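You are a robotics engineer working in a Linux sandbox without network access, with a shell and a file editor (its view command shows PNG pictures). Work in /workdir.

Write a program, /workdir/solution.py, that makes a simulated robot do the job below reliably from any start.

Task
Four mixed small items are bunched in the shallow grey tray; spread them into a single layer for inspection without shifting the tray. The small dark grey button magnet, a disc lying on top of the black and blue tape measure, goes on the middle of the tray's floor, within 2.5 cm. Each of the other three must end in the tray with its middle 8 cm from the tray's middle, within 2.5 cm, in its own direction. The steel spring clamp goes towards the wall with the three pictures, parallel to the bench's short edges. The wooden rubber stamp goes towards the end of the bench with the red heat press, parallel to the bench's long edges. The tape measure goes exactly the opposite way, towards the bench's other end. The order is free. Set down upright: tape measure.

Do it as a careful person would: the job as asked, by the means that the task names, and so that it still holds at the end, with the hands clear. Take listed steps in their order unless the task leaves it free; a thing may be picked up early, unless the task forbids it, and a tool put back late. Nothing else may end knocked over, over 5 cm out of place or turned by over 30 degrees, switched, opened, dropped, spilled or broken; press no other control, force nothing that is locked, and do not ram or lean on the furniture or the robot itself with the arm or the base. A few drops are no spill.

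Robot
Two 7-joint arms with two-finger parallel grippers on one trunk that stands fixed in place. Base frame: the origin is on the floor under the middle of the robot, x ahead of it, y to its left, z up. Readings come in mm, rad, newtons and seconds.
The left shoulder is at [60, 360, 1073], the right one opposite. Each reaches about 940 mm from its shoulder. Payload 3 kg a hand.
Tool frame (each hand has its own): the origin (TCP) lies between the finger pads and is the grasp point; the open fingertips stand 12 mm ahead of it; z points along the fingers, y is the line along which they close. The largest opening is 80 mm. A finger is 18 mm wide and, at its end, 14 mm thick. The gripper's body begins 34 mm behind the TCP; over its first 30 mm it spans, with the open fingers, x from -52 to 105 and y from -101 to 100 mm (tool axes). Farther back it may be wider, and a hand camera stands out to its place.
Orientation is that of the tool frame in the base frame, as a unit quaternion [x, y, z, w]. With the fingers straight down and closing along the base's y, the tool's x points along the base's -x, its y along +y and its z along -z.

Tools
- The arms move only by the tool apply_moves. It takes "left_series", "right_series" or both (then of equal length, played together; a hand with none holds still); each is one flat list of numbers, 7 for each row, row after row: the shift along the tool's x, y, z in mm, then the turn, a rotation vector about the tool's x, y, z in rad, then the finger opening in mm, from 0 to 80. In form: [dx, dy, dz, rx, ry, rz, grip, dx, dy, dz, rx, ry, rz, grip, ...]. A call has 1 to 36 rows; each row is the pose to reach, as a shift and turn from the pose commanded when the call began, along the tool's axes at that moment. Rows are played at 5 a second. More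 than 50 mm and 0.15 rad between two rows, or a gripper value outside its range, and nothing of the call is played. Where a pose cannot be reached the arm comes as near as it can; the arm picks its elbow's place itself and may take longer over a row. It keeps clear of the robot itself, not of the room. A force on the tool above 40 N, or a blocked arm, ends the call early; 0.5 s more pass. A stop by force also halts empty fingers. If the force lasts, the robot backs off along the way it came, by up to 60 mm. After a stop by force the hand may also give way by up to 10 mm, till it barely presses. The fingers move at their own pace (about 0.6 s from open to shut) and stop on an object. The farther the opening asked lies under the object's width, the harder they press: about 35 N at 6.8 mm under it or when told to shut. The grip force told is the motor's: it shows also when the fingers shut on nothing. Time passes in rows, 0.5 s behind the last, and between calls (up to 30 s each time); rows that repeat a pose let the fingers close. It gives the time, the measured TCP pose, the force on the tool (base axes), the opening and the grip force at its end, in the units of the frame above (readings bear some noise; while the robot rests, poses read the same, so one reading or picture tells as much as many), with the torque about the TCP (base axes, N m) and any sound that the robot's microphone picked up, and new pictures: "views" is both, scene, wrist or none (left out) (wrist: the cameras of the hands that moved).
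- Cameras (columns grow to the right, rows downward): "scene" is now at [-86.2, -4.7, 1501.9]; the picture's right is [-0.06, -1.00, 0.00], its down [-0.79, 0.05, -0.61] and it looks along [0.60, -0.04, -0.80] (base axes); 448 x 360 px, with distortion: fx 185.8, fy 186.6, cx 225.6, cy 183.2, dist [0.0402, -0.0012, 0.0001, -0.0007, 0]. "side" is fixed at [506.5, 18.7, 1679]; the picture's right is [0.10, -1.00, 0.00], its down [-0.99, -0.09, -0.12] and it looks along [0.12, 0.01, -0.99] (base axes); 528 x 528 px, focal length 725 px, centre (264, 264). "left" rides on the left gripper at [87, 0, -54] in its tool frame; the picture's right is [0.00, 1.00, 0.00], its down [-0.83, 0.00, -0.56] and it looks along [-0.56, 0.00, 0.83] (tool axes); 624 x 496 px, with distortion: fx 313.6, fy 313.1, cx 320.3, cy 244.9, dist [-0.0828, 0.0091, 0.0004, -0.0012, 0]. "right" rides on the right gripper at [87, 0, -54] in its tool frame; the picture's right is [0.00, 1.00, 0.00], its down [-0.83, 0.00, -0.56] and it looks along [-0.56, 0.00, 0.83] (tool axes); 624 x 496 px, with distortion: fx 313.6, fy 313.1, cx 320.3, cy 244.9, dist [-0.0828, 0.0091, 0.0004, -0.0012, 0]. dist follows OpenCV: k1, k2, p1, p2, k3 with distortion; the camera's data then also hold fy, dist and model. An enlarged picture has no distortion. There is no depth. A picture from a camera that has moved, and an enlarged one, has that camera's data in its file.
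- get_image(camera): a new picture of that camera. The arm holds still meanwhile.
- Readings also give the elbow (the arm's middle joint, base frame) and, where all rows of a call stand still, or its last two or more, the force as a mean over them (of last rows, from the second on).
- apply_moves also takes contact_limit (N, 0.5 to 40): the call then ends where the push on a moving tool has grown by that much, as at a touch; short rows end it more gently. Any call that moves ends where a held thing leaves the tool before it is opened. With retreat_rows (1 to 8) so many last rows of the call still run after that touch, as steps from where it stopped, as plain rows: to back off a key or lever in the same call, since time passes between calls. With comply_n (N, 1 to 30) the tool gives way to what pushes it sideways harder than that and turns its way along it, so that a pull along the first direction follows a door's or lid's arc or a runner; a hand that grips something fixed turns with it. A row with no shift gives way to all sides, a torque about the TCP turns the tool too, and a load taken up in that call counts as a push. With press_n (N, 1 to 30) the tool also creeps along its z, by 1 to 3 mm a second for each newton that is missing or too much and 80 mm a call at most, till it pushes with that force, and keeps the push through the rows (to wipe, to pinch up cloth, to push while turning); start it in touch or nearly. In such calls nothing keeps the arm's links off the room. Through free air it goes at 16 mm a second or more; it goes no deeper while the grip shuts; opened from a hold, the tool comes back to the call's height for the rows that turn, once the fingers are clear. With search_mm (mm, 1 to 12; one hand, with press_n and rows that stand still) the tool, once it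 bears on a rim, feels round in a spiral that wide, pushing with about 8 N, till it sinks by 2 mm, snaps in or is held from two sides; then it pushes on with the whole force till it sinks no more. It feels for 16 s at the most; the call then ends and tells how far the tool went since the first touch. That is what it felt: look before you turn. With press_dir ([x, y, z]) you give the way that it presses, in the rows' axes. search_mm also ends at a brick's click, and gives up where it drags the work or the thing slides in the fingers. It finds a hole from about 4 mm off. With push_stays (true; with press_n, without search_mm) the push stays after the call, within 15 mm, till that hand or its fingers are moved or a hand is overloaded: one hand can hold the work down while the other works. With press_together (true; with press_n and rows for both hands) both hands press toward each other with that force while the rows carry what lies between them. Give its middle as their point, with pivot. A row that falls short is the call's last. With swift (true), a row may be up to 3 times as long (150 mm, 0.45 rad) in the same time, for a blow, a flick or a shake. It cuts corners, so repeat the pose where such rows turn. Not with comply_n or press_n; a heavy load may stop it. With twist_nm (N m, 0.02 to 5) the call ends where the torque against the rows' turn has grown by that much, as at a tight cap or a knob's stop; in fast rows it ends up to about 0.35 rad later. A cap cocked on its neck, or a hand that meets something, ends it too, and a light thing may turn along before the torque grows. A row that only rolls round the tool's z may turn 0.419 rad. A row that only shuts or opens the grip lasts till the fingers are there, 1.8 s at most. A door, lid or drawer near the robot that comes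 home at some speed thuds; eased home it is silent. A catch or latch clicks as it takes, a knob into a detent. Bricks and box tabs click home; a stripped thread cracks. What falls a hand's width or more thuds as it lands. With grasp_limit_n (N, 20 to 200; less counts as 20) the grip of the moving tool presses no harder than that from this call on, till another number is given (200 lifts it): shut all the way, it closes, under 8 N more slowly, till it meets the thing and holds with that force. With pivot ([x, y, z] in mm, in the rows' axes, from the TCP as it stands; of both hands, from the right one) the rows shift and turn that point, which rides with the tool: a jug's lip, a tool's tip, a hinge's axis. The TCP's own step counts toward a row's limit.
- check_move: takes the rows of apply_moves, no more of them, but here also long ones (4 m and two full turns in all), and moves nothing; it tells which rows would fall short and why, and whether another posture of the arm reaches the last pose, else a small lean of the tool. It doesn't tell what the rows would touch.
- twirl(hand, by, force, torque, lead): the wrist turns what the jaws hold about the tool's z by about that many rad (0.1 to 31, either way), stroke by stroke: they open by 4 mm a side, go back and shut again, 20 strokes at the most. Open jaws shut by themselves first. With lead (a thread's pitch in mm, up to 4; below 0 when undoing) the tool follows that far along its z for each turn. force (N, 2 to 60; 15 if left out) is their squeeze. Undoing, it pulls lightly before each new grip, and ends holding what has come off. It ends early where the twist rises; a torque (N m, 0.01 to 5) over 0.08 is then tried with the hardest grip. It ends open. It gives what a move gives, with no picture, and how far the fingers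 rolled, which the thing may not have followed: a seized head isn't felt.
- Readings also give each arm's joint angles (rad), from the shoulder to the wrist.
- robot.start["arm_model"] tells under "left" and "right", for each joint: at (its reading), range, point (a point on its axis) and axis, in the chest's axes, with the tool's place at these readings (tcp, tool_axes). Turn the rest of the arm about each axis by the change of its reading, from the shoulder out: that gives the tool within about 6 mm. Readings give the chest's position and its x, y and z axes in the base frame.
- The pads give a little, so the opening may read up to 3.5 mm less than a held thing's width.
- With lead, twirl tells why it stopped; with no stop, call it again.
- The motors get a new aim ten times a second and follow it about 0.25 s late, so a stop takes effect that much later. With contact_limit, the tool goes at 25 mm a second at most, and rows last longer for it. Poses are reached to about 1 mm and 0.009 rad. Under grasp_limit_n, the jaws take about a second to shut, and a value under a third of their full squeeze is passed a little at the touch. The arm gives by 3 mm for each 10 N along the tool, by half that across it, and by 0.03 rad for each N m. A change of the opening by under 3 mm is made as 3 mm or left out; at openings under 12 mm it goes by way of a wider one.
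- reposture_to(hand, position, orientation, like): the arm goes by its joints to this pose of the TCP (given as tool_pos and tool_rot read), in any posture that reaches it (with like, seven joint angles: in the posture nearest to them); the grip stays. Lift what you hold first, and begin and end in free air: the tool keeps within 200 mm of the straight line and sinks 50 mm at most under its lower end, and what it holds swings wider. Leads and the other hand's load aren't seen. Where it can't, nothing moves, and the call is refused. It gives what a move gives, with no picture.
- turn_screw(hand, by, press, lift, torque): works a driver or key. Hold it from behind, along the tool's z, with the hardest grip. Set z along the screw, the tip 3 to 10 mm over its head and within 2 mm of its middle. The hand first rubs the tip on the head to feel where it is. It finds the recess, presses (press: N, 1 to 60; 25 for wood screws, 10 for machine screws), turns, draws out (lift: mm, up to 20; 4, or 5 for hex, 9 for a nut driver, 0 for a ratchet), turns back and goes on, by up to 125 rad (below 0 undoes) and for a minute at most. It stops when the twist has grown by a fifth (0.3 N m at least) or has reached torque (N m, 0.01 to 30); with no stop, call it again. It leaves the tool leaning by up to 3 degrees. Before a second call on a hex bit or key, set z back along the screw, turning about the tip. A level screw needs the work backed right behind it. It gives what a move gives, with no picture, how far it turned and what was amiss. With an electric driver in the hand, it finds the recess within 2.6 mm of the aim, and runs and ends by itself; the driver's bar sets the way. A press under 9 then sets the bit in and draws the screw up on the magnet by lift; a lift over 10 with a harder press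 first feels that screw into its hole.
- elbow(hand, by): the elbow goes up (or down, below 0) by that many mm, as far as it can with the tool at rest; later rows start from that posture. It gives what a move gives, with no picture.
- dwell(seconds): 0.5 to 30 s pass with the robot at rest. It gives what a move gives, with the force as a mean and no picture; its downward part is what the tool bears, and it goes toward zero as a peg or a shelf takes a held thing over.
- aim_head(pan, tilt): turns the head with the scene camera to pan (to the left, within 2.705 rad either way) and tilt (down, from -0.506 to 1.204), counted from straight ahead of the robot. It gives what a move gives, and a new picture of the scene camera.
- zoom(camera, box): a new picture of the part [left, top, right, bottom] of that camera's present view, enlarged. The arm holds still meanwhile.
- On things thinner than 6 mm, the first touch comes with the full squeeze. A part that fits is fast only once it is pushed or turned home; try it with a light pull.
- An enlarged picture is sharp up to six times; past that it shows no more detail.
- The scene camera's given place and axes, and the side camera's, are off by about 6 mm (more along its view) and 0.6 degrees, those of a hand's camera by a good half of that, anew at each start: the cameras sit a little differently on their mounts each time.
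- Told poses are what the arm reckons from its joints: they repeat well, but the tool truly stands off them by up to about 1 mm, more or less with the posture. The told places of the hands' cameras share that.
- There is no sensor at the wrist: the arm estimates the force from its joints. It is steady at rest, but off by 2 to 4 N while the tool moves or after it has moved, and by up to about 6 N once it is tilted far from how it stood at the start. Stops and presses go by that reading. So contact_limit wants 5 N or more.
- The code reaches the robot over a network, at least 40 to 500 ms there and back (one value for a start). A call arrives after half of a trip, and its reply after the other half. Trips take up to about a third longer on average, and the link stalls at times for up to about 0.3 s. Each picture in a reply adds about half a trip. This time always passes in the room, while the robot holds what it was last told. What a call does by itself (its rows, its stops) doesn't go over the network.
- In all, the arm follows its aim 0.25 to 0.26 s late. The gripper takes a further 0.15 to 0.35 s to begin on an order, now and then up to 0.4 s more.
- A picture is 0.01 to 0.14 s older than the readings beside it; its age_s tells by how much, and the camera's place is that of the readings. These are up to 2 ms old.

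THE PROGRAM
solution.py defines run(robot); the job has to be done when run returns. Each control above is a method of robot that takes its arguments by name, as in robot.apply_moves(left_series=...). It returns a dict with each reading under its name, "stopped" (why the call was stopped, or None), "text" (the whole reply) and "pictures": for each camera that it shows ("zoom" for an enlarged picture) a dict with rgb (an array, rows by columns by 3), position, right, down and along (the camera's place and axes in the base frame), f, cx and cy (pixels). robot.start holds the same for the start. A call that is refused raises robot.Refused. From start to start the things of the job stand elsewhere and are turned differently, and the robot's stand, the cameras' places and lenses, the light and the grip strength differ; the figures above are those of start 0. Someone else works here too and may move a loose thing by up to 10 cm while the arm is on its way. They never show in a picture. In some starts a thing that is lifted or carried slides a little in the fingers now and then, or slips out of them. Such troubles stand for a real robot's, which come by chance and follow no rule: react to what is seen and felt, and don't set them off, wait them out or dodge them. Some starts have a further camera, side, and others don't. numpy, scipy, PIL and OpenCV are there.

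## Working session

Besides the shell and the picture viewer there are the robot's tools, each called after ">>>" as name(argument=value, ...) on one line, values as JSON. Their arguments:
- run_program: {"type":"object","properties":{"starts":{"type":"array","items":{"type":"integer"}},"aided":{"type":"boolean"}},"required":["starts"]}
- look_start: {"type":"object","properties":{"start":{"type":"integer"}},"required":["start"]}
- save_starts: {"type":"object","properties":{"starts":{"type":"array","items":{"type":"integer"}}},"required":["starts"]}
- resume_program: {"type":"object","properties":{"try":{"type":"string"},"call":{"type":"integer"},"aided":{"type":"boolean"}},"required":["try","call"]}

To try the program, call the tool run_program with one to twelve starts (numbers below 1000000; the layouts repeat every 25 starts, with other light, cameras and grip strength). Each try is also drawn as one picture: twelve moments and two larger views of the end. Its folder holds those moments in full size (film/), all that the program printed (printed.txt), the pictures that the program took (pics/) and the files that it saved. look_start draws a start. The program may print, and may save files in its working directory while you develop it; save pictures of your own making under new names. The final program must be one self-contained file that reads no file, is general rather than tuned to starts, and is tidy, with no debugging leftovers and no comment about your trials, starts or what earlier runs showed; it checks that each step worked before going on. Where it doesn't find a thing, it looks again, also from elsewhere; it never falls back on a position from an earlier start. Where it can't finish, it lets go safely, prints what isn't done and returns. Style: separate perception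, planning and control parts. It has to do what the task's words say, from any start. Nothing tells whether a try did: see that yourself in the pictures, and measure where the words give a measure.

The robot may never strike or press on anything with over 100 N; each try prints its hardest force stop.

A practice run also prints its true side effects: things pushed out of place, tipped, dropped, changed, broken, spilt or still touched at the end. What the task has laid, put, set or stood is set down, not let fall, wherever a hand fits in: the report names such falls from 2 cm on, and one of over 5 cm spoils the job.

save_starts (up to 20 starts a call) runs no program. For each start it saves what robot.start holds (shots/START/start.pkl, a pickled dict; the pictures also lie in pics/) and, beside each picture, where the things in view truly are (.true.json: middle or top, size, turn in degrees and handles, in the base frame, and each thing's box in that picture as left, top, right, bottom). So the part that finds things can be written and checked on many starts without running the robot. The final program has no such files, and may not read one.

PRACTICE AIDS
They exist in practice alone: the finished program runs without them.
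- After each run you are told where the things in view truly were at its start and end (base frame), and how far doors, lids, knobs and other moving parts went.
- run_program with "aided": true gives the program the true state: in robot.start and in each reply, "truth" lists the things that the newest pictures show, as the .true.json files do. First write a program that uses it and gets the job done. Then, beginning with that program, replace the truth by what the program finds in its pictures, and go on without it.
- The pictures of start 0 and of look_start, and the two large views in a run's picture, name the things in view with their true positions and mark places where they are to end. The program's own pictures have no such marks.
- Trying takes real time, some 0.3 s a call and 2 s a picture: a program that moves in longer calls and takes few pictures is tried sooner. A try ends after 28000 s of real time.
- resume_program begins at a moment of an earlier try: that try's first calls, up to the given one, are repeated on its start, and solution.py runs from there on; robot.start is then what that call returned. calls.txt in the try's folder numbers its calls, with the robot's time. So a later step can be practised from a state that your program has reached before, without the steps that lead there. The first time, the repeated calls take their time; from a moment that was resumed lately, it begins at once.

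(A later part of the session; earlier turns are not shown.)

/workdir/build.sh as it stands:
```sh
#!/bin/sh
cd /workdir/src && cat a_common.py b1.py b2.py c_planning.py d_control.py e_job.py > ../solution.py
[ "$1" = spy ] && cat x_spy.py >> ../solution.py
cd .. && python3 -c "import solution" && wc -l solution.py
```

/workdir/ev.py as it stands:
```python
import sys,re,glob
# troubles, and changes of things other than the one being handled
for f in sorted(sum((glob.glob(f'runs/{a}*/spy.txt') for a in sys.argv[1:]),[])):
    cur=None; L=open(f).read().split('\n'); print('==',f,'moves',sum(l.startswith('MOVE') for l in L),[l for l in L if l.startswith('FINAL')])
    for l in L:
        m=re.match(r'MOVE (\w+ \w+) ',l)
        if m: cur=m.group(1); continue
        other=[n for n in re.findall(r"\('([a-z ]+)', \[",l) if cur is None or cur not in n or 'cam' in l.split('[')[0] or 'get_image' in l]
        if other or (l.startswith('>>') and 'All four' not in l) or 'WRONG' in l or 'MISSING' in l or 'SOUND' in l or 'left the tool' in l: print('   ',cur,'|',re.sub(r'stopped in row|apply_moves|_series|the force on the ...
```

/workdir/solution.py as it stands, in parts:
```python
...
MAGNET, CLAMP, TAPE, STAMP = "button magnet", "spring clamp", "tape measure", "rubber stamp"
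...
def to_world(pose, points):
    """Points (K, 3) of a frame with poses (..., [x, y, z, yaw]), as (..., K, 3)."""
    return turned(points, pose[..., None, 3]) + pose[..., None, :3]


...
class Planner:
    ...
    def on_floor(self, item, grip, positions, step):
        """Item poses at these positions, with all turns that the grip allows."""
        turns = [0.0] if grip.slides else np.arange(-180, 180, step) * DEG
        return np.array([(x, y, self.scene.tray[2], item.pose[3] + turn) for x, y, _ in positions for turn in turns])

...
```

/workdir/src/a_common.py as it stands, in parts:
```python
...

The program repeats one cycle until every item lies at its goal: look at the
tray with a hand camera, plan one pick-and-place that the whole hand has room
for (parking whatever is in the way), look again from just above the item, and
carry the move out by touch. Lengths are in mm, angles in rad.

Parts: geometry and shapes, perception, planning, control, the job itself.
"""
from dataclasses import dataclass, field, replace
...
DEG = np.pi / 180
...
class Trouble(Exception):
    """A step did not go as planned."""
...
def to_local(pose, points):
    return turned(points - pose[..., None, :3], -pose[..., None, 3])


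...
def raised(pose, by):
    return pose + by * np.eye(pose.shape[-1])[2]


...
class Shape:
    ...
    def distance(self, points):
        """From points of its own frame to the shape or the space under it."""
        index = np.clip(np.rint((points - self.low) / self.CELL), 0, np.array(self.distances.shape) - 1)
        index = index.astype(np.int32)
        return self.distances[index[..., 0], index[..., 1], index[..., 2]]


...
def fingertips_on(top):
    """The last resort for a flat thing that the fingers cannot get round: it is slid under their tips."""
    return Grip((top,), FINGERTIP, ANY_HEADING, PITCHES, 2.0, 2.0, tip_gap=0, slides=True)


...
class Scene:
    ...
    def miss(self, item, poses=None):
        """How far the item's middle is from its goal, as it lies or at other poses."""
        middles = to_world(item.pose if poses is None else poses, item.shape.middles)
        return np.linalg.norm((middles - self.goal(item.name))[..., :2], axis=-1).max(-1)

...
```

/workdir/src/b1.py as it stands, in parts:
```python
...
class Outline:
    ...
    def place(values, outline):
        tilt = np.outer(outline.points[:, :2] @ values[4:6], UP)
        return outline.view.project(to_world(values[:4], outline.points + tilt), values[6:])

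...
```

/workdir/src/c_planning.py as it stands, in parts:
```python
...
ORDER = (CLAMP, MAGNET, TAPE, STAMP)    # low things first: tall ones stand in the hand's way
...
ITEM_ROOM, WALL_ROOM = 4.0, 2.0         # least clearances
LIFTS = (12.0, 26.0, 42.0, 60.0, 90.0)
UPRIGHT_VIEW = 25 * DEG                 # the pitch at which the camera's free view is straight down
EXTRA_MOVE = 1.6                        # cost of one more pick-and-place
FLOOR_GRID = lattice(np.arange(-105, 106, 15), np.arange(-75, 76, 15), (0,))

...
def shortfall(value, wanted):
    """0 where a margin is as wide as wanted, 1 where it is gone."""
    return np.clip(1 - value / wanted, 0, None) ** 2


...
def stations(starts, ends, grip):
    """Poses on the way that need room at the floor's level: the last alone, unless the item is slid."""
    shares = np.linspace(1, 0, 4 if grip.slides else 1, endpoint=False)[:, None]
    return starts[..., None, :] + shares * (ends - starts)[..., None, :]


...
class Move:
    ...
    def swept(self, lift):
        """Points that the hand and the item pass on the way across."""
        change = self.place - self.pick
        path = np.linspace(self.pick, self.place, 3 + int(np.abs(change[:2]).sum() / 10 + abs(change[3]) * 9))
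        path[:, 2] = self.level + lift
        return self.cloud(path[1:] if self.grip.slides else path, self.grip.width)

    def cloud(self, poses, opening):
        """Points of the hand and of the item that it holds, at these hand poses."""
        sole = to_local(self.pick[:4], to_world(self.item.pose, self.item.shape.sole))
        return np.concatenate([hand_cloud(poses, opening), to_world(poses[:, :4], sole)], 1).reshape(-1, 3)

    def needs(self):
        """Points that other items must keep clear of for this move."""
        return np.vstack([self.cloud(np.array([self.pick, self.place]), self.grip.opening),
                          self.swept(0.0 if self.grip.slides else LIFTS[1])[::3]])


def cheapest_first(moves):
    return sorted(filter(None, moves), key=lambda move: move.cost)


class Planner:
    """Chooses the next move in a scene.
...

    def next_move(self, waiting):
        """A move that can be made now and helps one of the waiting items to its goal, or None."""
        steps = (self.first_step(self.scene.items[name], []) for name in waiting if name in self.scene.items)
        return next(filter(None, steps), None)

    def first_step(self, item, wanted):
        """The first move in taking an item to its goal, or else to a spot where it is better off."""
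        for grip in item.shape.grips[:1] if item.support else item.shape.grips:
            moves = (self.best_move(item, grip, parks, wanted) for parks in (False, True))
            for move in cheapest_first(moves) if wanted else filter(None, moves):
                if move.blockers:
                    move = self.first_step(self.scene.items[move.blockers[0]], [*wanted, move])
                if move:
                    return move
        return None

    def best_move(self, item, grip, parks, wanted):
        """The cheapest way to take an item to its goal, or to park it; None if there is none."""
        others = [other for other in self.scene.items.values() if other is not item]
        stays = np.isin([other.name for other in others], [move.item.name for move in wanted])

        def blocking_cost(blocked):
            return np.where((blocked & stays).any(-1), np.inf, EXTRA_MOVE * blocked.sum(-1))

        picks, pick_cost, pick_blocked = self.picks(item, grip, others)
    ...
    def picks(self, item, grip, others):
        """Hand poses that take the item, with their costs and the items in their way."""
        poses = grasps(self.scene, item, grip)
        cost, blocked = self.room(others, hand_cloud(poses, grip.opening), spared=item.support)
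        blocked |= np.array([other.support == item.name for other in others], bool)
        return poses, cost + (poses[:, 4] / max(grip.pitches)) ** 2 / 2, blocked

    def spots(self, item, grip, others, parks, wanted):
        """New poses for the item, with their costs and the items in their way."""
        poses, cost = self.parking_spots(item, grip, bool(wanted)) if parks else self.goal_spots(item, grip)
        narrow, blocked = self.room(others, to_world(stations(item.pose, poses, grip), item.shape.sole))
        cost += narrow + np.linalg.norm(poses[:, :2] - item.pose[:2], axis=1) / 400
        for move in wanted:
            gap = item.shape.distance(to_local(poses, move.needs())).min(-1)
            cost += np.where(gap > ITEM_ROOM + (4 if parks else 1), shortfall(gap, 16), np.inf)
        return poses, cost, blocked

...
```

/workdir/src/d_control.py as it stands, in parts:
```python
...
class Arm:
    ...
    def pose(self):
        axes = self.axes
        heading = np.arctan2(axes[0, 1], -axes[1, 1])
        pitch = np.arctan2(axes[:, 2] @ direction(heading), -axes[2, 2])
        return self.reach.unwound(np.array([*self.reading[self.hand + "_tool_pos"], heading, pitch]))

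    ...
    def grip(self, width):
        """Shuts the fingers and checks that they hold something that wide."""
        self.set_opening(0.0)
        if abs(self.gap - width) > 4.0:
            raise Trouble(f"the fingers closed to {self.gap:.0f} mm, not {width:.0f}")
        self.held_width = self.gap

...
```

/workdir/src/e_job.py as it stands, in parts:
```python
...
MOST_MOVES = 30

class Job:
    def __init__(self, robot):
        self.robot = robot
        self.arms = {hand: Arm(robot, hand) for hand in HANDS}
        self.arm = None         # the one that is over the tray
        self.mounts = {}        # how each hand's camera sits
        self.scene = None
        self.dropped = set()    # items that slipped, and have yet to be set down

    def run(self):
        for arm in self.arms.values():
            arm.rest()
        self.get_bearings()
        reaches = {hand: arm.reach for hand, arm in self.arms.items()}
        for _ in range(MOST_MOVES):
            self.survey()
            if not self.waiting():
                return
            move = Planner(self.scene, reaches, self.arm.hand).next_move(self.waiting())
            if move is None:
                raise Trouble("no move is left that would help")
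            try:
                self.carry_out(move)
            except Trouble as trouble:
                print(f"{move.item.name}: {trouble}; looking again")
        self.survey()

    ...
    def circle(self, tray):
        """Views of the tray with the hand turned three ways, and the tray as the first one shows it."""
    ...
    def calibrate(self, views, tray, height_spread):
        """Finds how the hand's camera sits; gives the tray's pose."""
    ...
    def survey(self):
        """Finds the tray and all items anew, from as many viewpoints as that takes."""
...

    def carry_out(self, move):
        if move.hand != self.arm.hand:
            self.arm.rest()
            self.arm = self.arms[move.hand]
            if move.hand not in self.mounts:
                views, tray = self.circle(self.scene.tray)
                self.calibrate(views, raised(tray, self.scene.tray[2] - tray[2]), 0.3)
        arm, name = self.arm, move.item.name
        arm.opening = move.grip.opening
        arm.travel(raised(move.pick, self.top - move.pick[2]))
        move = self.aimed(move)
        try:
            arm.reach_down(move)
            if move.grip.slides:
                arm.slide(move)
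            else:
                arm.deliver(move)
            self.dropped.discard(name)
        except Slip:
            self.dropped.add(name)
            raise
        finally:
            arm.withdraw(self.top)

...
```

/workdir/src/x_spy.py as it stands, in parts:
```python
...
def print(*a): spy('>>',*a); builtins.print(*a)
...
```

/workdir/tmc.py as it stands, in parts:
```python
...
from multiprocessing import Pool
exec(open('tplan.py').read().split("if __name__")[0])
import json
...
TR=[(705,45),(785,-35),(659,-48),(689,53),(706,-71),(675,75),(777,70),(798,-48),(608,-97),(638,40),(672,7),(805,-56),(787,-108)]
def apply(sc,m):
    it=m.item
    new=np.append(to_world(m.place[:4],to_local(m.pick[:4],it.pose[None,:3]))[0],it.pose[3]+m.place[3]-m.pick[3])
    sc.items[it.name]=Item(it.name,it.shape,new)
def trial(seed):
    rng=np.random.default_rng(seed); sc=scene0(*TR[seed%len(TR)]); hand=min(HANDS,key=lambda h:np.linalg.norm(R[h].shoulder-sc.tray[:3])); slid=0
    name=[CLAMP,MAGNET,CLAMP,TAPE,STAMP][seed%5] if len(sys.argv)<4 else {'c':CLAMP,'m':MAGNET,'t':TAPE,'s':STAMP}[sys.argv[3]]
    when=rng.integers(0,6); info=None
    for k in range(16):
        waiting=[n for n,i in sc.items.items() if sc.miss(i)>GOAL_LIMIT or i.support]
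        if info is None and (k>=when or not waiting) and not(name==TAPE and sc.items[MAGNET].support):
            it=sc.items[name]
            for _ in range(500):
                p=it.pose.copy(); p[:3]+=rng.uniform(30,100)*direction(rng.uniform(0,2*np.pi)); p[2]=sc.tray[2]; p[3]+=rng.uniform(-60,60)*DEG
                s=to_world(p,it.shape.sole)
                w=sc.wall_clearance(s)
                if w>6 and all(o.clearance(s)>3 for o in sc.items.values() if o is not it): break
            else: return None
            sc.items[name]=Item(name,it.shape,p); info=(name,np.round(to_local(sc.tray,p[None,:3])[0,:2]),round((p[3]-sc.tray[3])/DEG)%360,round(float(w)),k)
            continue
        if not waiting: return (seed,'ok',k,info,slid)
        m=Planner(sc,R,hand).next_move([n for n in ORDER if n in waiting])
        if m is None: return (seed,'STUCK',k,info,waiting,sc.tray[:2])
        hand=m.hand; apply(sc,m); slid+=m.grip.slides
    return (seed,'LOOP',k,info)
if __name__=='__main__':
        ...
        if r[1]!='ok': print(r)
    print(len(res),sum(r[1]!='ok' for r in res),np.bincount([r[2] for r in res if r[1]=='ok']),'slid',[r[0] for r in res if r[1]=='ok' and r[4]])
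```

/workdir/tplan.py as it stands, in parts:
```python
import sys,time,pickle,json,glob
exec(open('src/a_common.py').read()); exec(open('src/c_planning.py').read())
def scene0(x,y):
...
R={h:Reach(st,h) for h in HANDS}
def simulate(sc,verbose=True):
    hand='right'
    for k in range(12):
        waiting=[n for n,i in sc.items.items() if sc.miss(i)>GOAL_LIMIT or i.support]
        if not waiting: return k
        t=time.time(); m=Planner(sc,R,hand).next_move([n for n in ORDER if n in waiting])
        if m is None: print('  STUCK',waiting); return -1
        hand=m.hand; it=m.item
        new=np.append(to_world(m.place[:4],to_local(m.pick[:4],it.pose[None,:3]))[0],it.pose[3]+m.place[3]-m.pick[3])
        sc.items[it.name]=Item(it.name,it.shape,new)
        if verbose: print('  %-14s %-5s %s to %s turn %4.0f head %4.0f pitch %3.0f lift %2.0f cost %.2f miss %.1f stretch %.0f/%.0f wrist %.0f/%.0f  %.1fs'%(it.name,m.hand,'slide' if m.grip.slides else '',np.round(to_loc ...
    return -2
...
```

```bash
cd /workdir && python3 - <<'E'
p='src/c_planning.py'; s=open(p).read()
a=s.index('    def first_step(self'); b=s.index('    def best_move(self')
s=s[:a]+'''    def first_step(self, item, wanted):
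        """The first move in taking an item to its goal, or else to a spot where it is better off."""
        grips = [grip for grip in item.shape.grips if not (grip.slides and item.support)]
        for choices in [(False, True)] if wanted else [(False,), (True,)]:
            moves = [self.best_move(item, grip, parks, wanted) for grip in grips for parks in choices]
            for move in cheapest_first(moves):
                if move.blockers:
                    move = self.first_step(self.scene.items[move.blockers[0]], [*wanted, move])
                if move:
                    return move
        return None

'''+s[b:]
s=s.replace("return poses, cost + (poses[:, 4] / max(grip.pitches)) ** 2 / 2, blocked","return poses, cost + (poses[:, 4] / max(grip.pitches)) ** 2 / 2 + SLIDING * grip.slides, blocked")
s=s.replace("EXTRA_MOVE = 1.6                        # cost of one more pick-and-place\n","EXTRA_MOVE, SLIDING = 1.6, 1.0          # costs of one more move, and of sliding rather than lifting\n")
open(p,'w').write(s)
p='src/a_common.py'; s=open(p).read()
s=s.replace('"""The last resort for a flat thing that the fingers cannot get round: it is slid under their tips."""','"""A flat thing can also be slid under the fingertips, which needs no room beside it."""')
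open(p,'w').write(s)
p='tmc.py'; s=open(p).read()
s=s.replace("hand=m.hand; apply(sc,m); slid+=m.grip.slides","hand=m.hand; apply(sc,m); slid+=m.grip.slides\n        if VERBOSE: it=sc.items[m.item.name]; print('  ',seed,k,it.name,m.hand,'slide'*m.grip.slides,np.round(to_local(sc.tray,it.pose[None,:3])[0,:2]),round((it.pose[3]-sc.tray[3])/DEG)%360,'miss %.0f cost %.2f'%(sc.miss(it),m.cost),info and info[0])")
s=s.replace("def apply(sc,m):","import os\nVERBOSE=os.environ.get('V')\ndef apply(sc,m):")
open(p,'w').write(s)
E
export OMP_NUM_THREADS=1 OPENBLAS_NUM_THREADS=1; python3 tplan.py | tail -n +11; V=1 python3 tmc.py 21 22; V=1 python3 tmc.py 76 77
```

```text
(705, 45)
  spring clamp   right slide to [-0. 85.  0.] turn    0 head  270 pitch -15 lift  0 cost 1.64 miss 5.6 stretch 108/37 wrist 144/140  0.5s
  button magnet  right  to [1. 2. 0.] turn  -15 head  225 pitch  -5 lift 12 cost 0.73 miss 2.5 stretch 127/58 wrist 128/117  0.1s
  tape measure   right  to [80. -0.  0.] turn    0 head  225 pitch   0 lift 12 cost 0.40 miss 0.0 stretch 109/121 wrist 128/133  0.2s
  rubber stamp   right  to [-80.   0.   0.] turn    0 head  390 pitch  20 lift 12 cost 0.57 miss 0.0 stretch 57/28 wrist 38/33  0.5s
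(610, -97)
  spring clamp   right slide to [-0. 85.  0.] turn    0 head  105 pitch   0 lift  0 cost 1.54 miss 5.6 stretch 235/160 wrist 21/26  0.5s
  button magnet  right  to [-2. -1.  0.] turn    0 head  225 pitch   5 lift 12 cost 0.65 miss 2.5 stretch 248/172 wrist 134/138  0.1s
  tape measure   right  to [80. -0.  0.] turn    0 head  225 pitch   0 lift 12 cost 0.40 miss 0.0 stretch 265/269 wrist 134/141  0.2s
  rubber stamp   right  to [-80.   0.   0.] turn    0 head  180 pitch   0 lift 12 cost 0.40 miss 0.0 stretch 155/120 wrist 87/91  0.6s
(805, -56)
  spring clamp   right slide to [ 6. 84.  0.] turn    0 head  180 pitch -15 lift  0 cost 2.85 miss 8.4 stretch 80/9 wrist 96/100  0.3s
  button magnet  right  to [2. 0. 0.] turn  -15 head  225 pitch  -5 lift 12 cost 0.98 miss 2.5 stretch 91/17 wrist 140/127  0.1s
  tape measure   right  to [80. -0.  0.] turn    0 head  225 pitch   0 lift 12 cost 0.40 miss 0.0 stretch 74/73 wrist 139/144  0.2s
  rubber stamp   right  to [-80.   0.   0.] turn    0 head  390 pitch  35 lift 12 cost 1.03 miss 0.0 stretch 57/19 wrist 25/20  0.5s
(777, 70)
  button magnet  right  to [105.  60.   0.] turn   30 head  225 pitch   0 lift 12 cost 2.69 miss 120.9 stretch 36/48 wrist 130/159  3.0s
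  tape measure   right  to [105. -75.   0.] turn    0 head  225 pitch   0 lift 12 cost 3.42 miss 79.1 stretch 36/87 wrist 130/129  1.6s
  spring clamp   right slide to [-0. 85.  0.] turn    0 head  390 pitch  30 lift  0 cost 1.99 miss 5.6 stretch 91/23 wrist 28/23  0.5s
  button magnet  left   to [-0.  0.  0.] turn   15 head  195 pitch  -5 lift 12 cost 1.56 miss 0.0 stretch 17/39 wrist 72/65  0.6s
  tape measure   left   to [80. -0.  0.] turn    0 head  225 pitch   0 lift 12 cost 0.69 miss 0.0 stretch 138/59 wrist 46/46  0.1s
  rubber stamp   left   to [-80.   0.   0.] turn    0 head  -15 pitch   8 lift 12 cost 0.45 miss 0.0 stretch 87/25 wrist 30/31  0.5s
(780, 40)
  button magnet  right  to [105.  60.   0.] turn   30 head  225 pitch   0 lift 12 cost 2.82 miss 120.9 stretch 50/57 wrist 132/156  2.9s
  tape measure   right  to [105. -75.   0.] turn    0 head  225 pitch   0 lift 12 cost 3.32 miss 79.1 stretch 50/101 wrist 132/131  1.0s
  spring clamp   right slide to [-0. 85.  0.] turn    0 head  390 pitch  25 lift  0 cost 1.88 miss 5.6 stretch 92/21 wrist 25/21  0.3s
  button magnet  right  to [2. 0. 0.] turn   15 head  375 pitch  10 lift 12 cost 1.47 miss 2.5 stretch 90/14 wrist 37/28  0.7s
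  tape measure   right  to [80. -0.  0.] turn    0 head  225 pitch   0 lift 12 cost 0.69 miss 0.0 stretch 101/58 wrist 131/137  0.1s
  rubber stamp   left   to [-80.   0.   0.] turn    0 head  165 pitch -15 lift 12 cost 1.09 miss 0.0 stretch 96/34 wrist 115/115  0.4s
(787, -108)
  spring clamp   right slide to [ 3. 84.  0.] turn    0 head  180 pitch  -8 lift  0 cost 1.98 miss 6.2 stretch 93/15 wrist 101/105  0.2s
  button magnet  right  to [1. 2. 0.] turn  -15 head  225 pitch  -5 lift 12 cost 0.73 miss 2.5 stretch 128/49 wrist 143/131  0.1s
  tape measure   right  to [80. -0.  0.] turn    0 head  225 pitch   0 lift 12 cost 0.40 miss 0.0 stretch 111/106 wrist 142/148  0.1s
  rubber stamp   right  to [-80.   0.   0.] turn    0 head  375 pitch  20 lift 12 cost 0.59 miss 0.0 stretch 65/25 wrist 41/37  0.3s
   21 0 spring clamp right slide [-0. 85.] 0 miss 6 cost 1.54 None
   21 2 button magnet right slide [-0.  0.] 311 miss 0 cost 1.59 button magnet
   21 3 tape measure right  [80. -0.] 0 miss 0 cost 0.40 button magnet
   21 4 rubber stamp right  [-80.   0.] 0 miss 0 cost 0.40 button magnet
1 0 [0 0 0 0 0 1] slid [21]
   76 0 spring clamp right slide [ 6. 84.] 0 miss 8 cost 2.85 None
   76 1 button magnet right  [2. 0.] 345 miss 2 cost 0.98 None
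   76 2 tape measure right  [80. -0.] 0 miss 0 cost 0.40 None
   76 4 rubber stamp right  [-80.   0.] 0 miss 0 cost 1.15 button magnet
(76, 'STUCK', 5, ('button magnet', array([95., 35.]), 12, 38, 3), ['button magnet'], array([805., -56.]))
1 1 [] slid []
```

```bash
cd /workdir && cat > tdbg.py <<'E'
import sys
seed=int(sys.argv[1]); sys.argv=sys.argv[:1]+(['0','0',sys.argv[2]] if len(sys.argv)>2 else [])
exec(open("tmc.py").read().rsplit("if __name__",1)[0].replace("if m is None: return (seed,'STUCK',k,info,waiting,sc.tray[:2])","if m is None: return sc,waiting,hand"))
np.set_printoptions(precision=0,suppress=True,linewidth=170)
sc,waiting,hand=trial(seed)
print({n[-6:]:(np.round(to_local(sc.tray,i.pose[None,:3])[0,:2]).tolist(),round((i.pose[3]-sc.tray[3])/DEG)%360) for n,i in sc.items.items()})
old=Planner.best_move; oldw=Planner.with_lift; cnt=[0,0]
def wl(self,m,o):
    r=oldw(self,m,o); cnt[0]+=1; cnt[1]+=r is not None; return r
def bm(self,item,grip,parks,wanted):
    cnt[:]=0,0; m=old(self,item,grip,parks,wanted)
    print('  '*len(wanted),item.name,'slide'*grip.slides,'park' if parks else 'goal',cnt,m and (m.hand,m.blockers,to_local(sc.tray,m.place[None,:3])[0],round(m.cost,2)))
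    return m
Planner.best_move=bm; Planner.with_lift=wl
Planner(sc,R,hand).next_move(waiting)
E
export OMP_NUM_THREADS=1 OPENBLAS_NUM_THREADS=1; python3 tdbg.py 76
```

```text
{' stamp': ([-80.0, 0.0], 0), ' clamp': ([6.0, 84.0], 0), 'easure': ([80.0, -0.0], 0), 'magnet': ([95.0, 35.0], 12)}
 button magnet  goal [12, 12] ('right', ['tape measure'], array([ 3., -2., 13.]), np.float64(2.47))
 button magnet slide goal [24, 24] ('right', ['tape measure'], array([-3.,  3., 19.]), np.float64(2.95))
   tape measure  goal [0, 0] None
   tape measure  park [0, 0] None
   tape measure  goal [0, 0] None
   tape measure  park [12, 7] ('right', ['spring clamp'], array([ 4., 75., 46.]), np.float64(5.8))
     spring clamp  goal [0, 0] None
     spring clamp  park [0, 0] None
     spring clamp slide goal [0, 0] None
     spring clamp slide park [12, 5] ('right', ['rubber stamp'], array([-48., -43.,  31.]), np.float64(5.74))
       rubber stamp  goal [0, 0] None
       rubber stamp  park [0, 0] None
 button magnet  park [0, 0] None
 button magnet slide park [0, 0] None
```

```bash
cd /workdir && python3 - <<'E'
p='src/c_planning.py'; s=open(p).read()
a=s.index('    def needs(self):'); b=s.index('def cheapest_first')
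s=s[:a]+'''    def needs(self):
        """Points that other items must keep clear of for this move."""
        return self.cloud(np.vstack([self.pick, stations(self.pick, self.place, self.grip)]), self.grip.opening)


'''+s[b:]
s=s.replace('''            gap = item.shape.distance(to_local(poses, move.needs())).min(-1)
            cost += np.where(gap > ITEM_ROOM + (4 if parks else 1), shortfall(gap, 16), np.inf)
''','''            gap, low_carry = (item.shape.distance(to_local(poses, points)).min(-1)
                              for points in (move.needs(), move.swept(LIFTS[1])[::3]))
            cost += np.where(gap > ITEM_ROOM + (4 if parks else 1), shortfall(gap, 16), np.inf)
            cost += 2 * shortfall(low_carry, 16)
''')
open(p,'w').write(s)
E
export OMP_NUM_THREADS=1 OPENBLAS_NUM_THREADS=1; python3 tdbg.py 76 2>&1 | tail -22; time python3 tmc.py 0 130 | cut -c1-200
```

```text
Traceback (most recent call last):
  File "/workdir/tdbg.py", line 5, in <module>
    sc,waiting,hand=trial(seed)
    ^^^^^^^^^^^^^^^
ValueError: too many values to unpack (expected 3)
(76, 'LOOP', 15, ('button magnet', array([95., 35.]), 12, 38, 3))
(85, 'STUCK', 5, ('spring clamp', array([-70.,  59.]), 3, 21, 4), ['spring clamp'], array([798., -48.]))
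(89, 'STUCK', 5, ('rubber stamp', array([-91.,  67.]), 33, 17, 4), ['rubber stamp'], array([805., -56.]))
130 3 [ 0  0  0  0  6 34 71  4 10  0  2] slid [0, 1, 2, 3, 4, 5, 6, 7, 8, 9, 10, 11, 12, 13, 14, 15, 16, 17, 18, 19, 20, 21, 22, 23, 24, 25, 26, 27, 28, 29, 30, 31, 32, 33, 34, 35, 36, 37, 38, 39, 40,
real	1m58.574s
user	3m30.544s
sys	0m21.328s
```

```bash
cd /workdir && export OMP_NUM_THREADS=1 OPENBLAS_NUM_THREADS=1; V=1 python3 tmc.py 76 77 | cut -c1-150; python3 tdbg.py 85 2>&1 | tail -22
```

```text
   76 0 spring clamp right slide [ 6. 84.] 0 miss 8 cost 2.85 None
   76 1 button magnet right  [2. 0.] 345 miss 2 cost 0.98 None
   76 2 tape measure right  [80. -0.] 0 miss 0 cost 0.40 None
   76 4 rubber stamp right  [-80.   0.] 0 miss 0 cost 1.15 button magnet
   76 5 rubber stamp right  [-105.  -75.] 330 miss 79 cost 4.96 button magnet
   76 6 spring clamp right slide [-45. -45.] 0 miss 143 cost 4.19 button magnet
   76 7 spring clamp right slide [-0. 85.] 0 miss 6 cost 2.16 button magnet
   76 8 spring clamp right slide [-30. -45.] 0 miss 139 cost 4.15 button magnet
   76 9 spring clamp right slide [-0. 85.] 0 miss 6 cost 2.35 button magnet
   76 10 spring clamp right slide [-30. -45.] 0 miss 139 cost 4.15 button magnet
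   76 11 spring clamp right slide [-0. 85.] 0 miss 6 cost 2.35 button magnet
   76 12 spring clamp right slide [-30. -45.] 0 miss 139 cost 4.15 button magnet
   76 13 spring clamp right slide [-0. 85.] 0 miss 6 cost 2.35 button magnet
   76 14 spring clamp right slide [-30. -45.] 0 miss 139 cost 4.15 button magnet
   76 15 spring clamp right slide [-0. 85.] 0 miss 6 cost 2.35 button magnet
(76, 'LOOP', 15, ('button magnet', array([95., 35.]), 12, 38, 3))
1 1 [] slid []
{' stamp': ([-80.0, 0.0], 0), ' clamp': ([-70.0, 59.0], 3), 'easure': ([80.0, -0.0], 0), 'magnet': ([1.0, 2.0], 345)}
 spring clamp  goal [0, 0] None
 spring clamp slide goal [0, 0] None
 spring clamp  park [0, 0] None
 spring clamp slide park [0, 0] None
```

```bash
cd /workdir && python3 - <<'E'
p='src/c_planning.py'; s=open(p).read()
a=s.index('    def next_move(self'); b=s.index('    def first_step(self')
s=s[:a]+'''    def next_move(self, waiting):
        """A move that can be made now for the first of the waiting items that can be helped, and that item's name."""
        for name in waiting:
            move = self.first_step(self.scene.items[name], []) if name in self.scene.items else None
            if move:
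                return move, name
        raise Trouble("no move is left that would help")

'''+s[b:]
open(p,'w').write(s)
p='src/e_job.py'; s=open(p).read()
a=s.index('        reaches = {hand'); b=s.index('            try:\n                self.carry_out(move)')
s=s[:a]+'''        reaches = {hand: arm.reach for hand, arm in self.arms.items()}
        served = None       # stays first in line, so that what was parked for it is not put back too soon
        for _ in range(MOST_MOVES):
            self.survey()
            waiting = sorted(self.waiting(), key=lambda name: name != served)
            if not waiting:
                return
            move, served = Planner(self.scene, reaches, self.arm.hand).next_move(waiting)
'''+s[b:]
open(p,'w').write(s)
helper='''
def plan(sc,hand,waiting,served):
    try: return Planner(sc,R,hand).next_move(sorted([n for n in ORDER if n in waiting],key=lambda n:n!=served))
    except Trouble: return None,None
'''
p='tplan.py'; s=open(p).read()
s=s.replace("def simulate(",helper+"def simulate(").replace("hand='right'","hand='right'; served=None").replace("m=Planner(sc,R,hand).next_move([n for n in ORDER if n in waiting])","m,served=plan(sc,hand,waiting,served)")
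open(p,'w').write(s)
p='tmc.py'; s=open(p).read()
s=s.replace("slid=0","slid=0; served=None").replace("m=Planner(sc,R,hand).next_move([n for n in ORDER if n in waiting])","m,served=plan(sc,hand,waiting,served)").replace(",'slid',[r[0] for r in res if r[1]=='ok' and r[4]])",")")
open(p,'w').write(s)
E
export OMP_NUM_THREADS=1 OPENBLAS_NUM_THREADS=1; V=1 python3 tmc.py 76 77 | cut -c1-150; time python3 tmc.py 130 520 | cut -c1-200
```

```text
   76 0 spring clamp right slide [ 6. 84.] 0 miss 8 cost 2.85 None
   76 1 button magnet right  [2. 0.] 345 miss 2 cost 0.98 None
   76 2 tape measure right  [80. -0.] 0 miss 0 cost 0.40 None
   76 4 rubber stamp right  [-80.   0.] 0 miss 0 cost 1.15 button magnet
   76 5 rubber stamp right  [-105.  -75.] 330 miss 79 cost 4.96 button magnet
   76 6 spring clamp right slide [-45. -45.] 0 miss 143 cost 4.19 button magnet
   76 7 tape measure right  [ 60. -45.] 0 miss 49 cost 2.32 button magnet
   76 8 button magnet right  [2. 1.] 12 miss 2 cost 1.22 button magnet
   76 9 spring clamp right  [ 4. 78.] 330 miss 11 cost 3.46 button magnet
   76 10 tape measure right  [80. -0.] 0 miss 0 cost 0.36 button magnet
   76 11 rubber stamp right  [-80.   0.] 330 miss 0 cost 1.21 button magnet
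1 0 [0 0 0 0 0 0 0 0 0 0 0 0 1]
(141, 'STUCK', 5, ('button magnet', array([-69.,  70.]), 307, 34, 2), ['button magnet'], array([805., -56.]))
(175, 'STUCK', 10, ('spring clamp', array([-14.,  50.]), 37, 18, 4), ['spring clamp'], array([777.,  70.]))
(271, 'STUCK', 5, ('button magnet', array([ 35., -29.]), 322, 75, 4), ['button magnet'], array([805., -56.]))
(417, 'STUCK', 5, ('spring clamp', array([-80.,  63.]), 352, 11, 1), ['spring clamp'], array([785., -35.]))
(436, 'STUCK', 5, ('button magnet', array([-60.,  76.]), 326, 28, 4), ['button magnet'], array([798., -48.]))
(449, 'STUCK', 5, ('rubber stamp', array([-106.,   33.]), 305, 8, 4), ['rubber stamp'], array([798., -48.]))
390 6 [  0   0   0   0  13  99 218  20  27   5   0   0   1   1]
real	5m10.583s
user	9m16.966s
sys	0m50.883s
```

```bash
cd /workdir && cat > src/x_slide.py <<'E'

# ---- dev only: the magnet is parked first and then slid
FORCES=True
_first=Planner.first_step
def _fs(self,item,wanted):
    if item.name==MAGNET and not wanted:
        m=self.best_move(item,item.shape.grips[1],False,[]) if not item.support else None
        if item.support:
            old=self.goal_spots
            self.goal_spots=lambda it,g:(self.on_floor(it,g,to_world(self.scene.tray,np.array([[-20.,-70,0],[-25,10,0],[-20,-45,0]])),15),np.zeros(72))
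            m=self.best_move(item,item.shape.grips[0],False,[]); self.goal_spots=old
        if m and not m.blockers: return m
    return _first(self,item,wanted)
Planner.first_step=_fs
E
./build.sh spy && cat src/x_slide.py >> solution.py && python3 -c "import solution"
```

```text
1404 solution.py
```

>>> run_program(starts=[427,420,448], aided=true)

```text
start 427: the program ran to its end; ended at 159 s after 83 calls; force stops 0; side effects: none; picture: runs/012_start427/film.png
truly, at the start (base frame, mm): rubber stamp middle [659.0, 37.0, 803.0], turned -135.0 degrees; tray for finished work top [659.0, -48.0, 764.0], turned -135.0 degrees; steel spring clamp middle [623.0, -83.0, 773.0], turned -135.0 degrees; button magnet middle [578.0, -42.0, 833.0], turned -137.0 degrees; tape measure middle [577.0, -44.0, 797.0], turned -135.0 degrees; clamp arm middle [639.0, -98.0, 773.0], turned to 0.0 degrees (shut -32.0, open 0.0); tray for finished work middle [659.0, -48.0, 777.0], turned -135.0 degrees
truly, at the end (base frame, mm): rubber stamp middle [718.0, 8.0, 803.0], turned -135.0 degrees; tray for finished work top [659.0, -48.0, 764.0], turned -135.0 degrees; steel spring clamp middle [708.0, -100.0, 773.0], turned -134.0 degrees; button magnet middle [658.0, -48.0, 766.0], turned 132.0 degrees; tape measure middle [601.0, -105.0, 797.0], turned -136.0 degrees
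truly, parts that move: clamp arm turns from -32 (shut) to 0 (open) degrees: 0 at the start, 0 to 0 on the way, 0 at the end
All four items lie at their places.

start 420: the program ran to its end; ended at 219 s after 96 calls; force stops 0; side effects: none; picture: runs/012_start420/film.png
truly, at the start (base frame, mm): rubber stamp middle [777.0, 155.0, 804.0], turned -135.0 degrees; tray for finished work top [777.0, 70.0, 765.0], turned -135.0 degrees; steel spring clamp middle [741.0, 35.0, 774.0], turned -135.0 degrees; button magnet middle [696.0, 77.0, 834.0], turned -139.0 degrees; tape measure middle [696.0, 74.0, 798.0], turned -135.0 degrees; clamp arm middle [757.0, 20.0, 774.0], turned to 0.0 degrees (shut -32.0, open 0.0); tray for finished work middle [777.0, 70.0, 779.0], turned -135.0 degrees
truly, at the end (base frame, mm): rubber stamp middle [836.0, 128.0, 805.0], turned -135.0 degrees; tray for finished work top [777.0, 70.0, 765.0], turned -135.0 degrees; steel spring clamp middle [831.0, 18.0, 774.0], turned -135.0 degrees; button magnet middle [776.0, 71.0, 768.0], turned -139.0 degrees; tape measure middle [719.0, 15.0, 798.0], turned 165.0 degrees
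truly, parts that move: clamp arm turns from -32 (shut) to 0 (open) degrees: 0 at the start, 0 to 0 on the way, 0 at the end
All four items lie at their places.

start 448: the program ran to its end; ended at 175 s after 83 calls; force stops 0; side effects: none; picture: runs/012_start448/film.png
truly, at the start (base frame, mm): rubber stamp middle [798.0, 37.0, 803.0], turned -135.0 degrees; tray for finished work top [798.0, -48.0, 764.0], turned -135.0 degrees; steel spring clamp middle [762.0, -83.0, 773.0], turned -135.0 degrees; button magnet middle [717.0, -42.0, 833.0], turned -137.0 degrees; tape measure middle [716.0, -44.0, 797.0], turned -135.0 degrees; clamp arm middle [777.0, -98.0, 773.0], turned to 0.0 degrees (shut -32.0, open 0.0); tray for finished work middle [798.0, -48.0, 777.0], turned -135.0 degrees
truly, at the end (base frame, mm): rubber stamp middle [854.0, 9.0, 803.0], turned -135.0 degrees; tray for finished work top [798.0, -48.0, 764.0], turned -135.0 degrees; steel spring clamp middle [847.0, -98.0, 773.0], turned -134.0 degrees; button magnet middle [795.0, -49.0, 766.0], turned 129.0 degrees; tape measure middle [742.0, -107.0, 797.0], turned -136.0 degrees
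truly, parts that move: clamp arm turns from -32 (shut) to 0 (open) degrees: 0 at the start, 0 to 0 on the way, 0 at the end
All four items lie at their places.
```

```bash
cd /workdir && python3 ev.py 012; for s in 427 420 448; do grep -A5 "MOVE.*magnet.*slide" runs/012_start$s/spy.txt | sed 's/the force on the tool changed by as much as w*//; s/apply_moves [a-z]*_series//' | cut -c1-200; echo; done; grep MOVE runs/012_start420/spy.txt | cut -c1-170
```

```text
== runs/012_start420/spy.txt moves 6 ["FINAL {' stamp': (2.8, 0), ' clamp': (5.2, 0), 'magnet': (1.4, 0), 'easure': (2.1, 0)}"]
== runs/012_start427/spy.txt moves 5 ["FINAL {' stamp': (2.5, 0), ' clamp': (8.8, 0), 'magnet': (1.0, 0), 'easure': (1.5, 1)}"]
== runs/012_start448/spy.txt moves 5 ["FINAL {' stamp': (0.7, 0), ' clamp': (10.0, 0), 'magnet': (3.2, 0), 'easure': (2.5, 1)}"]
MOVE button magnet right slide goal pick [633. -57. 781.] place [658. -48. 781.] head 135>135 pitch 0 lift 0 cost 1.08 stretch [154. 127.]
  refit button magnet edges 1.00 visible 1.00 colour 1.53
  aimed [-0.3  0.1 -0.   0. ]
     #51 t=103.5  contact_limit [[632.5, -57.1, 781.2]] [2.9] [[0.3, 2.0, 3.0]] stopped in row 7 (right hand):  []
     #52 t=105.4  contact_limit [[658.2, -47.9, 781.4]] [3.1] [[-1.5, 0.4, 5.7]]  [('button magnet', [658.0, -48.0, 766.0], 132.0, 0)]
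  survey #56 [' stamp 0.0,-0.0', ' clamp -1.2,-0.6', 'magnet -0.7,-0.7', 'easure -0.2,0.1'] miss {' stamp': 63.3, 'easure': 66.8, ' clamp': 9.6, 'magnet': 1.7}

MOVE button magnet left slide goal pick [774.  91. 782.] place [777.  70. 782.] head 135>135 pitch 0 lift 0 cost 1.60 stretch [39. 29.]
  refit button magnet edges 1.00 visible 1.00 colour 1.51
  aimed [ 0.9 -0.2 -0.   0. ]
     #63 t=148.0  contact_limit [[775.6, 91.3, 782.1]] [1.6] [[-0.2, -1.0, 1.0]] stopped in row 6 (left hand):  []
     #64 t=150.0  contact_limit [[776.1, 70.0, 782.0]] [1.6] [[-0.5, 1.3, 4.3]]  [('button magnet', [776.0, 71.0, 767.0], -139.0, 0)]
  survey #68 [' stamp -0.4,0.6', ' clamp 0.1,-0.6', 'magnet -0.6,0.7', 'easure -0.5,-0.5'] miss {' stamp': 62.9, 'easure': 81.1, ' clamp': 6.9, 'magnet': 1.4}

MOVE button magnet right slide goal pick [779. -64. 783.] place [801. -53. 783.] head 135>135 pitch -8 lift 0 cost 1.71 stretch [35. 10.]
  refit button magnet edges 0.98 visible 1.00 colour 1.48
  aimed [-1.2 -0.2 -0.   0. ]
     #51 t=106.3  contact_limit [[778.0, -64.0, 782.6]] [1.9] [[-1.0, -0.2, 1.9]] stopped in row 6 (right hand):  []
     #52 t=108.4  contact_limit [[801.0, -52.4, 782.6]] [1.9] [[-1.7, -0.8, 4.2]]  [('button magnet', [795.0, -49.0, 766.0], 129.0, 0)]
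  survey #56 [' stamp 0.5,-0.5', ' clamp 1.1,-0.7', 'magnet 1.3,-1.2', 'easure 1.7,-0.3'] miss {' stamp': 62.5, 'easure': 66.6, ' clamp': 9.9, 'magnet': 3.3}

MOVE button magnet left park pick [696.  77. 844.] place [777.  92. 777.] head 226>226 pitch 0 lift 12 cost 2.63 stretch [111.  37.]
MOVE tape measure left park pick [695.  75. 811.] place [692.  92. 811.] head 45>-15 pitch 0 lift 12 cost 4.06 stretch [109. 118.]
MOVE spring clamp left slide goal pick [750.  27. 796.] place [839.  10. 796.] head -15>-15 pitch 25 lift 0 cost 2.00 stretch [106.  20.]
MOVE button magnet left slide goal pick [774.  91. 782.] place [777.  70. 782.] head 135>135 pitch 0 lift 0 cost 1.60 stretch [39. 29.]
MOVE tape measure left goal pick [696.  91. 811.] place [720.  14. 811.] head 165>165 pitch 0 lift 12 cost 0.44 stretch [115.  60.]
MOVE rubber stamp left goal pick [777. 155. 826.] place [834. 128. 826.] head -18>-18 pitch 8 lift 12 cost 0.45 stretch [87. 25.]
```

```bash
cd /workdir && python3 - <<'E'
p='src/a_common.py'; s=open(p).read()
a=s.index('The program repeats'); b=s.index('Parts: geometry')
s=s[:a]+'''The program repeats one cycle until every item lies at its goal: look at the
tray with a hand camera, plan one move that the whole hand has room for (lift
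an item across or slide a flat one, parking whatever is in the way), look again
from just above the item, and carry the move out by touch. Lengths are in mm,
angles in rad.

'''+s[b:]
open(p,'w').write(s)
p='src/e_job.py'; s=open(p).read()
s=s.replace('''            self.arm = self.arms[move.hand]
            if move.hand not in self.mounts:
                views, tray = self.circle(self.scene.tray)
                self.calibrate(views, raised(tray, self.scene.tray[2] - tray[2]), 0.3)
''','''            self.arm = self.arms[move.hand]
        if move.hand not in self.mounts:
            views, tray = self.circle(self.scene.tray)
            self.calibrate(views, raised(tray, self.scene.tray[2] - tray[2]), 0.3)
''')
s=s.replace('''    except Trouble as trouble:
        print(f"Stopping''','''    except (Trouble, robot.Refused) as trouble:
        print(f"Stopping''')
s=s.replace('''    def carry_out(self, move):
''','''    def carry_out(self, move):
        """Makes one move; whatever happens, the hand ends empty and above the tray."""
''')
s=s.replace('''class Job:
''','''class Job:
    """Ties perception, planning and control together."""

''')
open(p,'w').write(s)
E
./build.sh && awk 'length>120{print FILENAME": "FNR": "length}' solution.py; python3 -m pyflakes solution.py 2>&1 | head; cat src/e_job.py; ./build.sh spy
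```

```text
1339 solution.py
python3.13: No module named pyflakes


# =============================================================================
# The job
# =============================================================================

HEAD_AIMS = ((0.0, 0.5), (0.0, 0.9), (-0.8, 0.5), (0.8, 0.5), (-1.6, 0.5), (1.6, 0.5))      # pan, tilt
VIEW_HEIGHT = 340.0
VIEWPOINTS = ((0, 0, 0), (65, 45, 0), (-65, 45, 0), (-65, -45, 0), (65, -45, 0), (0, 0, 180), (0, 0, 90))
MOST_MOVES = 30


class Job:
    """Ties perception, planning and control together."""

    def __init__(self, robot):
        self.robot = robot
        self.arms = {hand: Arm(robot, hand) for hand in HANDS}
        self.arm = None         # the one that is over the tray
        self.mounts = {}        # how each hand's camera sits
        self.scene = None
        self.dropped = set()    # items that slipped, and have yet to be set down

    def run(self):
        for arm in self.arms.values():
            arm.rest()
        self.get_bearings()
        reaches = {hand: arm.reach for hand, arm in self.arms.items()}
        served = None       # stays first in line, so that what was parked for it is not put back too soon
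        for _ in range(MOST_MOVES):
            self.survey()
            waiting = sorted(self.waiting(), key=lambda name: name != served)
            if not waiting:
                return
            move, served = Planner(self.scene, reaches, self.arm.hand).next_move(waiting)
            try:
                self.carry_out(move)
            except Trouble as trouble:
                print(f"{move.item.name}: {trouble}; looking again")
        self.survey()

    def waiting(self):
        """The items that are not known to be set down at their goals."""
        items = self.scene.items if self.scene else {}
        return [name for name in ORDER if name not in items or name in self.dropped
                or items[name].support or self.scene.miss(items[name]) > GOAL_LIMIT]

    @property
    def top(self):
        return self.scene.tray[2] + TRAVEL_HEIGHT

    def look_around(self):
        """Finds the tray roughly, and the press and the pictures, with the head's camera."""
        tray, share, press, pictures = None, 0.5, None, None
        for pan, tilt in HEAD_AIMS:
            view = View(self.robot.aim_head(pan=pan, tilt=tilt)["pictures"]["scene"])
            ahead = np.array([*700 * direction(pan)[:2], USUAL_BENCH_HEIGHT, pan])
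            found = find_tray(view, ahead, (350, 500), 6, np.arange(0, 180, 4) * DEG, np.arange(-100, 151, 50))
            if found[1] > share:
                tray, share = found
            press = find_press(view, USUAL_BENCH_HEIGHT) if press is None else press
            pictures = find_pictures(view) if pictures is None else pictures
            if share > 0.85 and press is not None and pictures is not None:
                break
        for name, found in (("tray", tray), ("heat press", press), ("pictures", pictures)):
            if found is None:
                raise Trouble(f"the {name} cannot be seen")
        return tray, press, pictures

    def get_bearings(self):
        """Measures the tray, the camera that looks at it, and the way in which each item goes."""
        tray, press, pictures = self.look_around()
        self.arm = min(self.arms.values(), key=lambda arm: np.linalg.norm(arm.reach.shoulder - tray[:3]))
        views, tray = self.circle(tray)
        tray = self.calibrate(views, tray, 30.0)
        self.scene = Scene(tray, item_ways(rib_direction(views, tray), tray, press, pictures))
        for _ in range(3):      # the camera alone cannot tell its own height from the tray's
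            self.survey()
            pose = probing_pose(self.arm.reach, self.scene, self.arm.pose[3])
            try:
                higher = self.arm.feel_floor(pose, self.top)
            except Trouble as trouble:
                print(f"{trouble}; looking again")
                continue
            if abs(higher) < 10:
                self.scene.tray = self.calibrate(views, raised(tray, higher), 0.1)
                return
        raise Trouble("the tray's floor cannot be felt")

    def circle(self, tray):
        """Views of the tray with the hand turned three ways, and the tray as the first one shows it."""
        arm, views = self.arm, []
        side = np.sign(arm.reach.shoulder[1])
        for turn in (180, 90 * side, 0, -90 * side, 135 * side):
            view = self.view_of(tray[:3], arm.reach.bearing(tray) + turn * DEG)
            if not views:
                found, share = find_tray(view, tray, (110, 110), 3, np.arange(-10, 11, 2) * DEG, np.arange(-75, 76, 15))
                if share < 0.8:
                    continue
                tray = found
            views.append(view)
            if len(views) == 3:
                return views, tray
        raise Trouble("the hand's camera does not find the tray")

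    def calibrate(self, views, tray, height_spread):
        """Finds how the hand's camera sits; gives the tray's pose."""
        tray, mount, share = fit_tray(views, tray, (30, 30, height_spread, 0.2))
        if share < 0.8:
            raise Trouble("the views of the tray do not agree")
        self.mounts[self.arm.hand] = mount
        for view in views:
            view.mount = mount
        return tray

    def view_of(self, target, heading):
        arm = self.arm
        arm.opening = 80.0
        arm.travel(viewing_pose(arm.reach, target, heading, VIEW_HEIGHT))
        return arm.look(self.mounts.get(arm.hand, np.zeros(6)))

    def survey(self):
        """Finds the tray and all items anew, from as many viewpoints as that takes."""
        scene, heading = self.scene, self.arm.pose[3]
        scene.items = {}
        for x, y, turn in VIEWPOINTS:
            view = self.view_of(to_world(scene.tray, np.array([[x, y, 0.0]]))[0], heading + turn * DEG)
            tray = track_tray(view, scene.tray)
            if tray is not None:
                scene.tray = tray
                TrayView(view, tray).find_missing(scene.items)
            if len(scene.items) == len(ORDER):
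                return

    def carry_out(self, move):
        """Makes one move; whatever happens, the hand ends empty and above the tray."""
        if move.hand != self.arm.hand:
            self.arm.rest()
            self.arm = self.arms[move.hand]
        if move.hand not in self.mounts:
            views, tray = self.circle(self.scene.tray)
            self.calibrate(views, raised(tray, self.scene.tray[2] - tray[2]), 0.3)
        arm, name = self.arm, move.item.name
        arm.opening = move.grip.opening
        arm.travel(raised(move.pick, self.top - move.pick[2]))
        move = self.aimed(move)
        try:
            arm.reach_down(move)
            if move.grip.slides:
                arm.slide(move)
            else:
                arm.deliver(move)
            self.dropped.discard(name)
        except Slip:
            self.dropped.add(name)
            raise
        finally:
            arm.withdraw(self.top)

    def aimed(self, move):
        """The move, corrected by a look from just above the item."""
        view = TrayView(self.arm.look(self.mounts[move.hand]), self.scene.tray)
        sighting = view.refit(move.item.name, self.scene.items)
        pose, old = sighting.item.pose.copy(), move.item.pose
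        if move.grip.headings == ANY_HEADING:
            pose[3] = old[3]
        if sighting.on_edges < 0.35 or np.linalg.norm(pose[:2] - old[:2]) > 6 or abs(pose[3] - old[3]) > 8 * DEG:
            raise Trouble("it is no longer where it was")
        return replace(move, item=replace(move.item, pose=pose), pick=carried(move.pick, old, pose))

    def finish(self):
        """Takes the hand clear and tells what is left undone."""
        if self.arm:
            try:
                self.arm.rest()
            except Trouble as trouble:
                print(f"The hand is not back at rest: {trouble}.")
        waiting = self.waiting()
        print("Not done: " + ", ".join(waiting) + "." if waiting else "All four items lie at their places.")


def run(robot):
    job = Job(robot)
    try:
        job.run()
    except (Trouble, robot.Refused) as trouble:
        print(f"Stopping: {trouble}.")
    job.finish()
1408 solution.py
```

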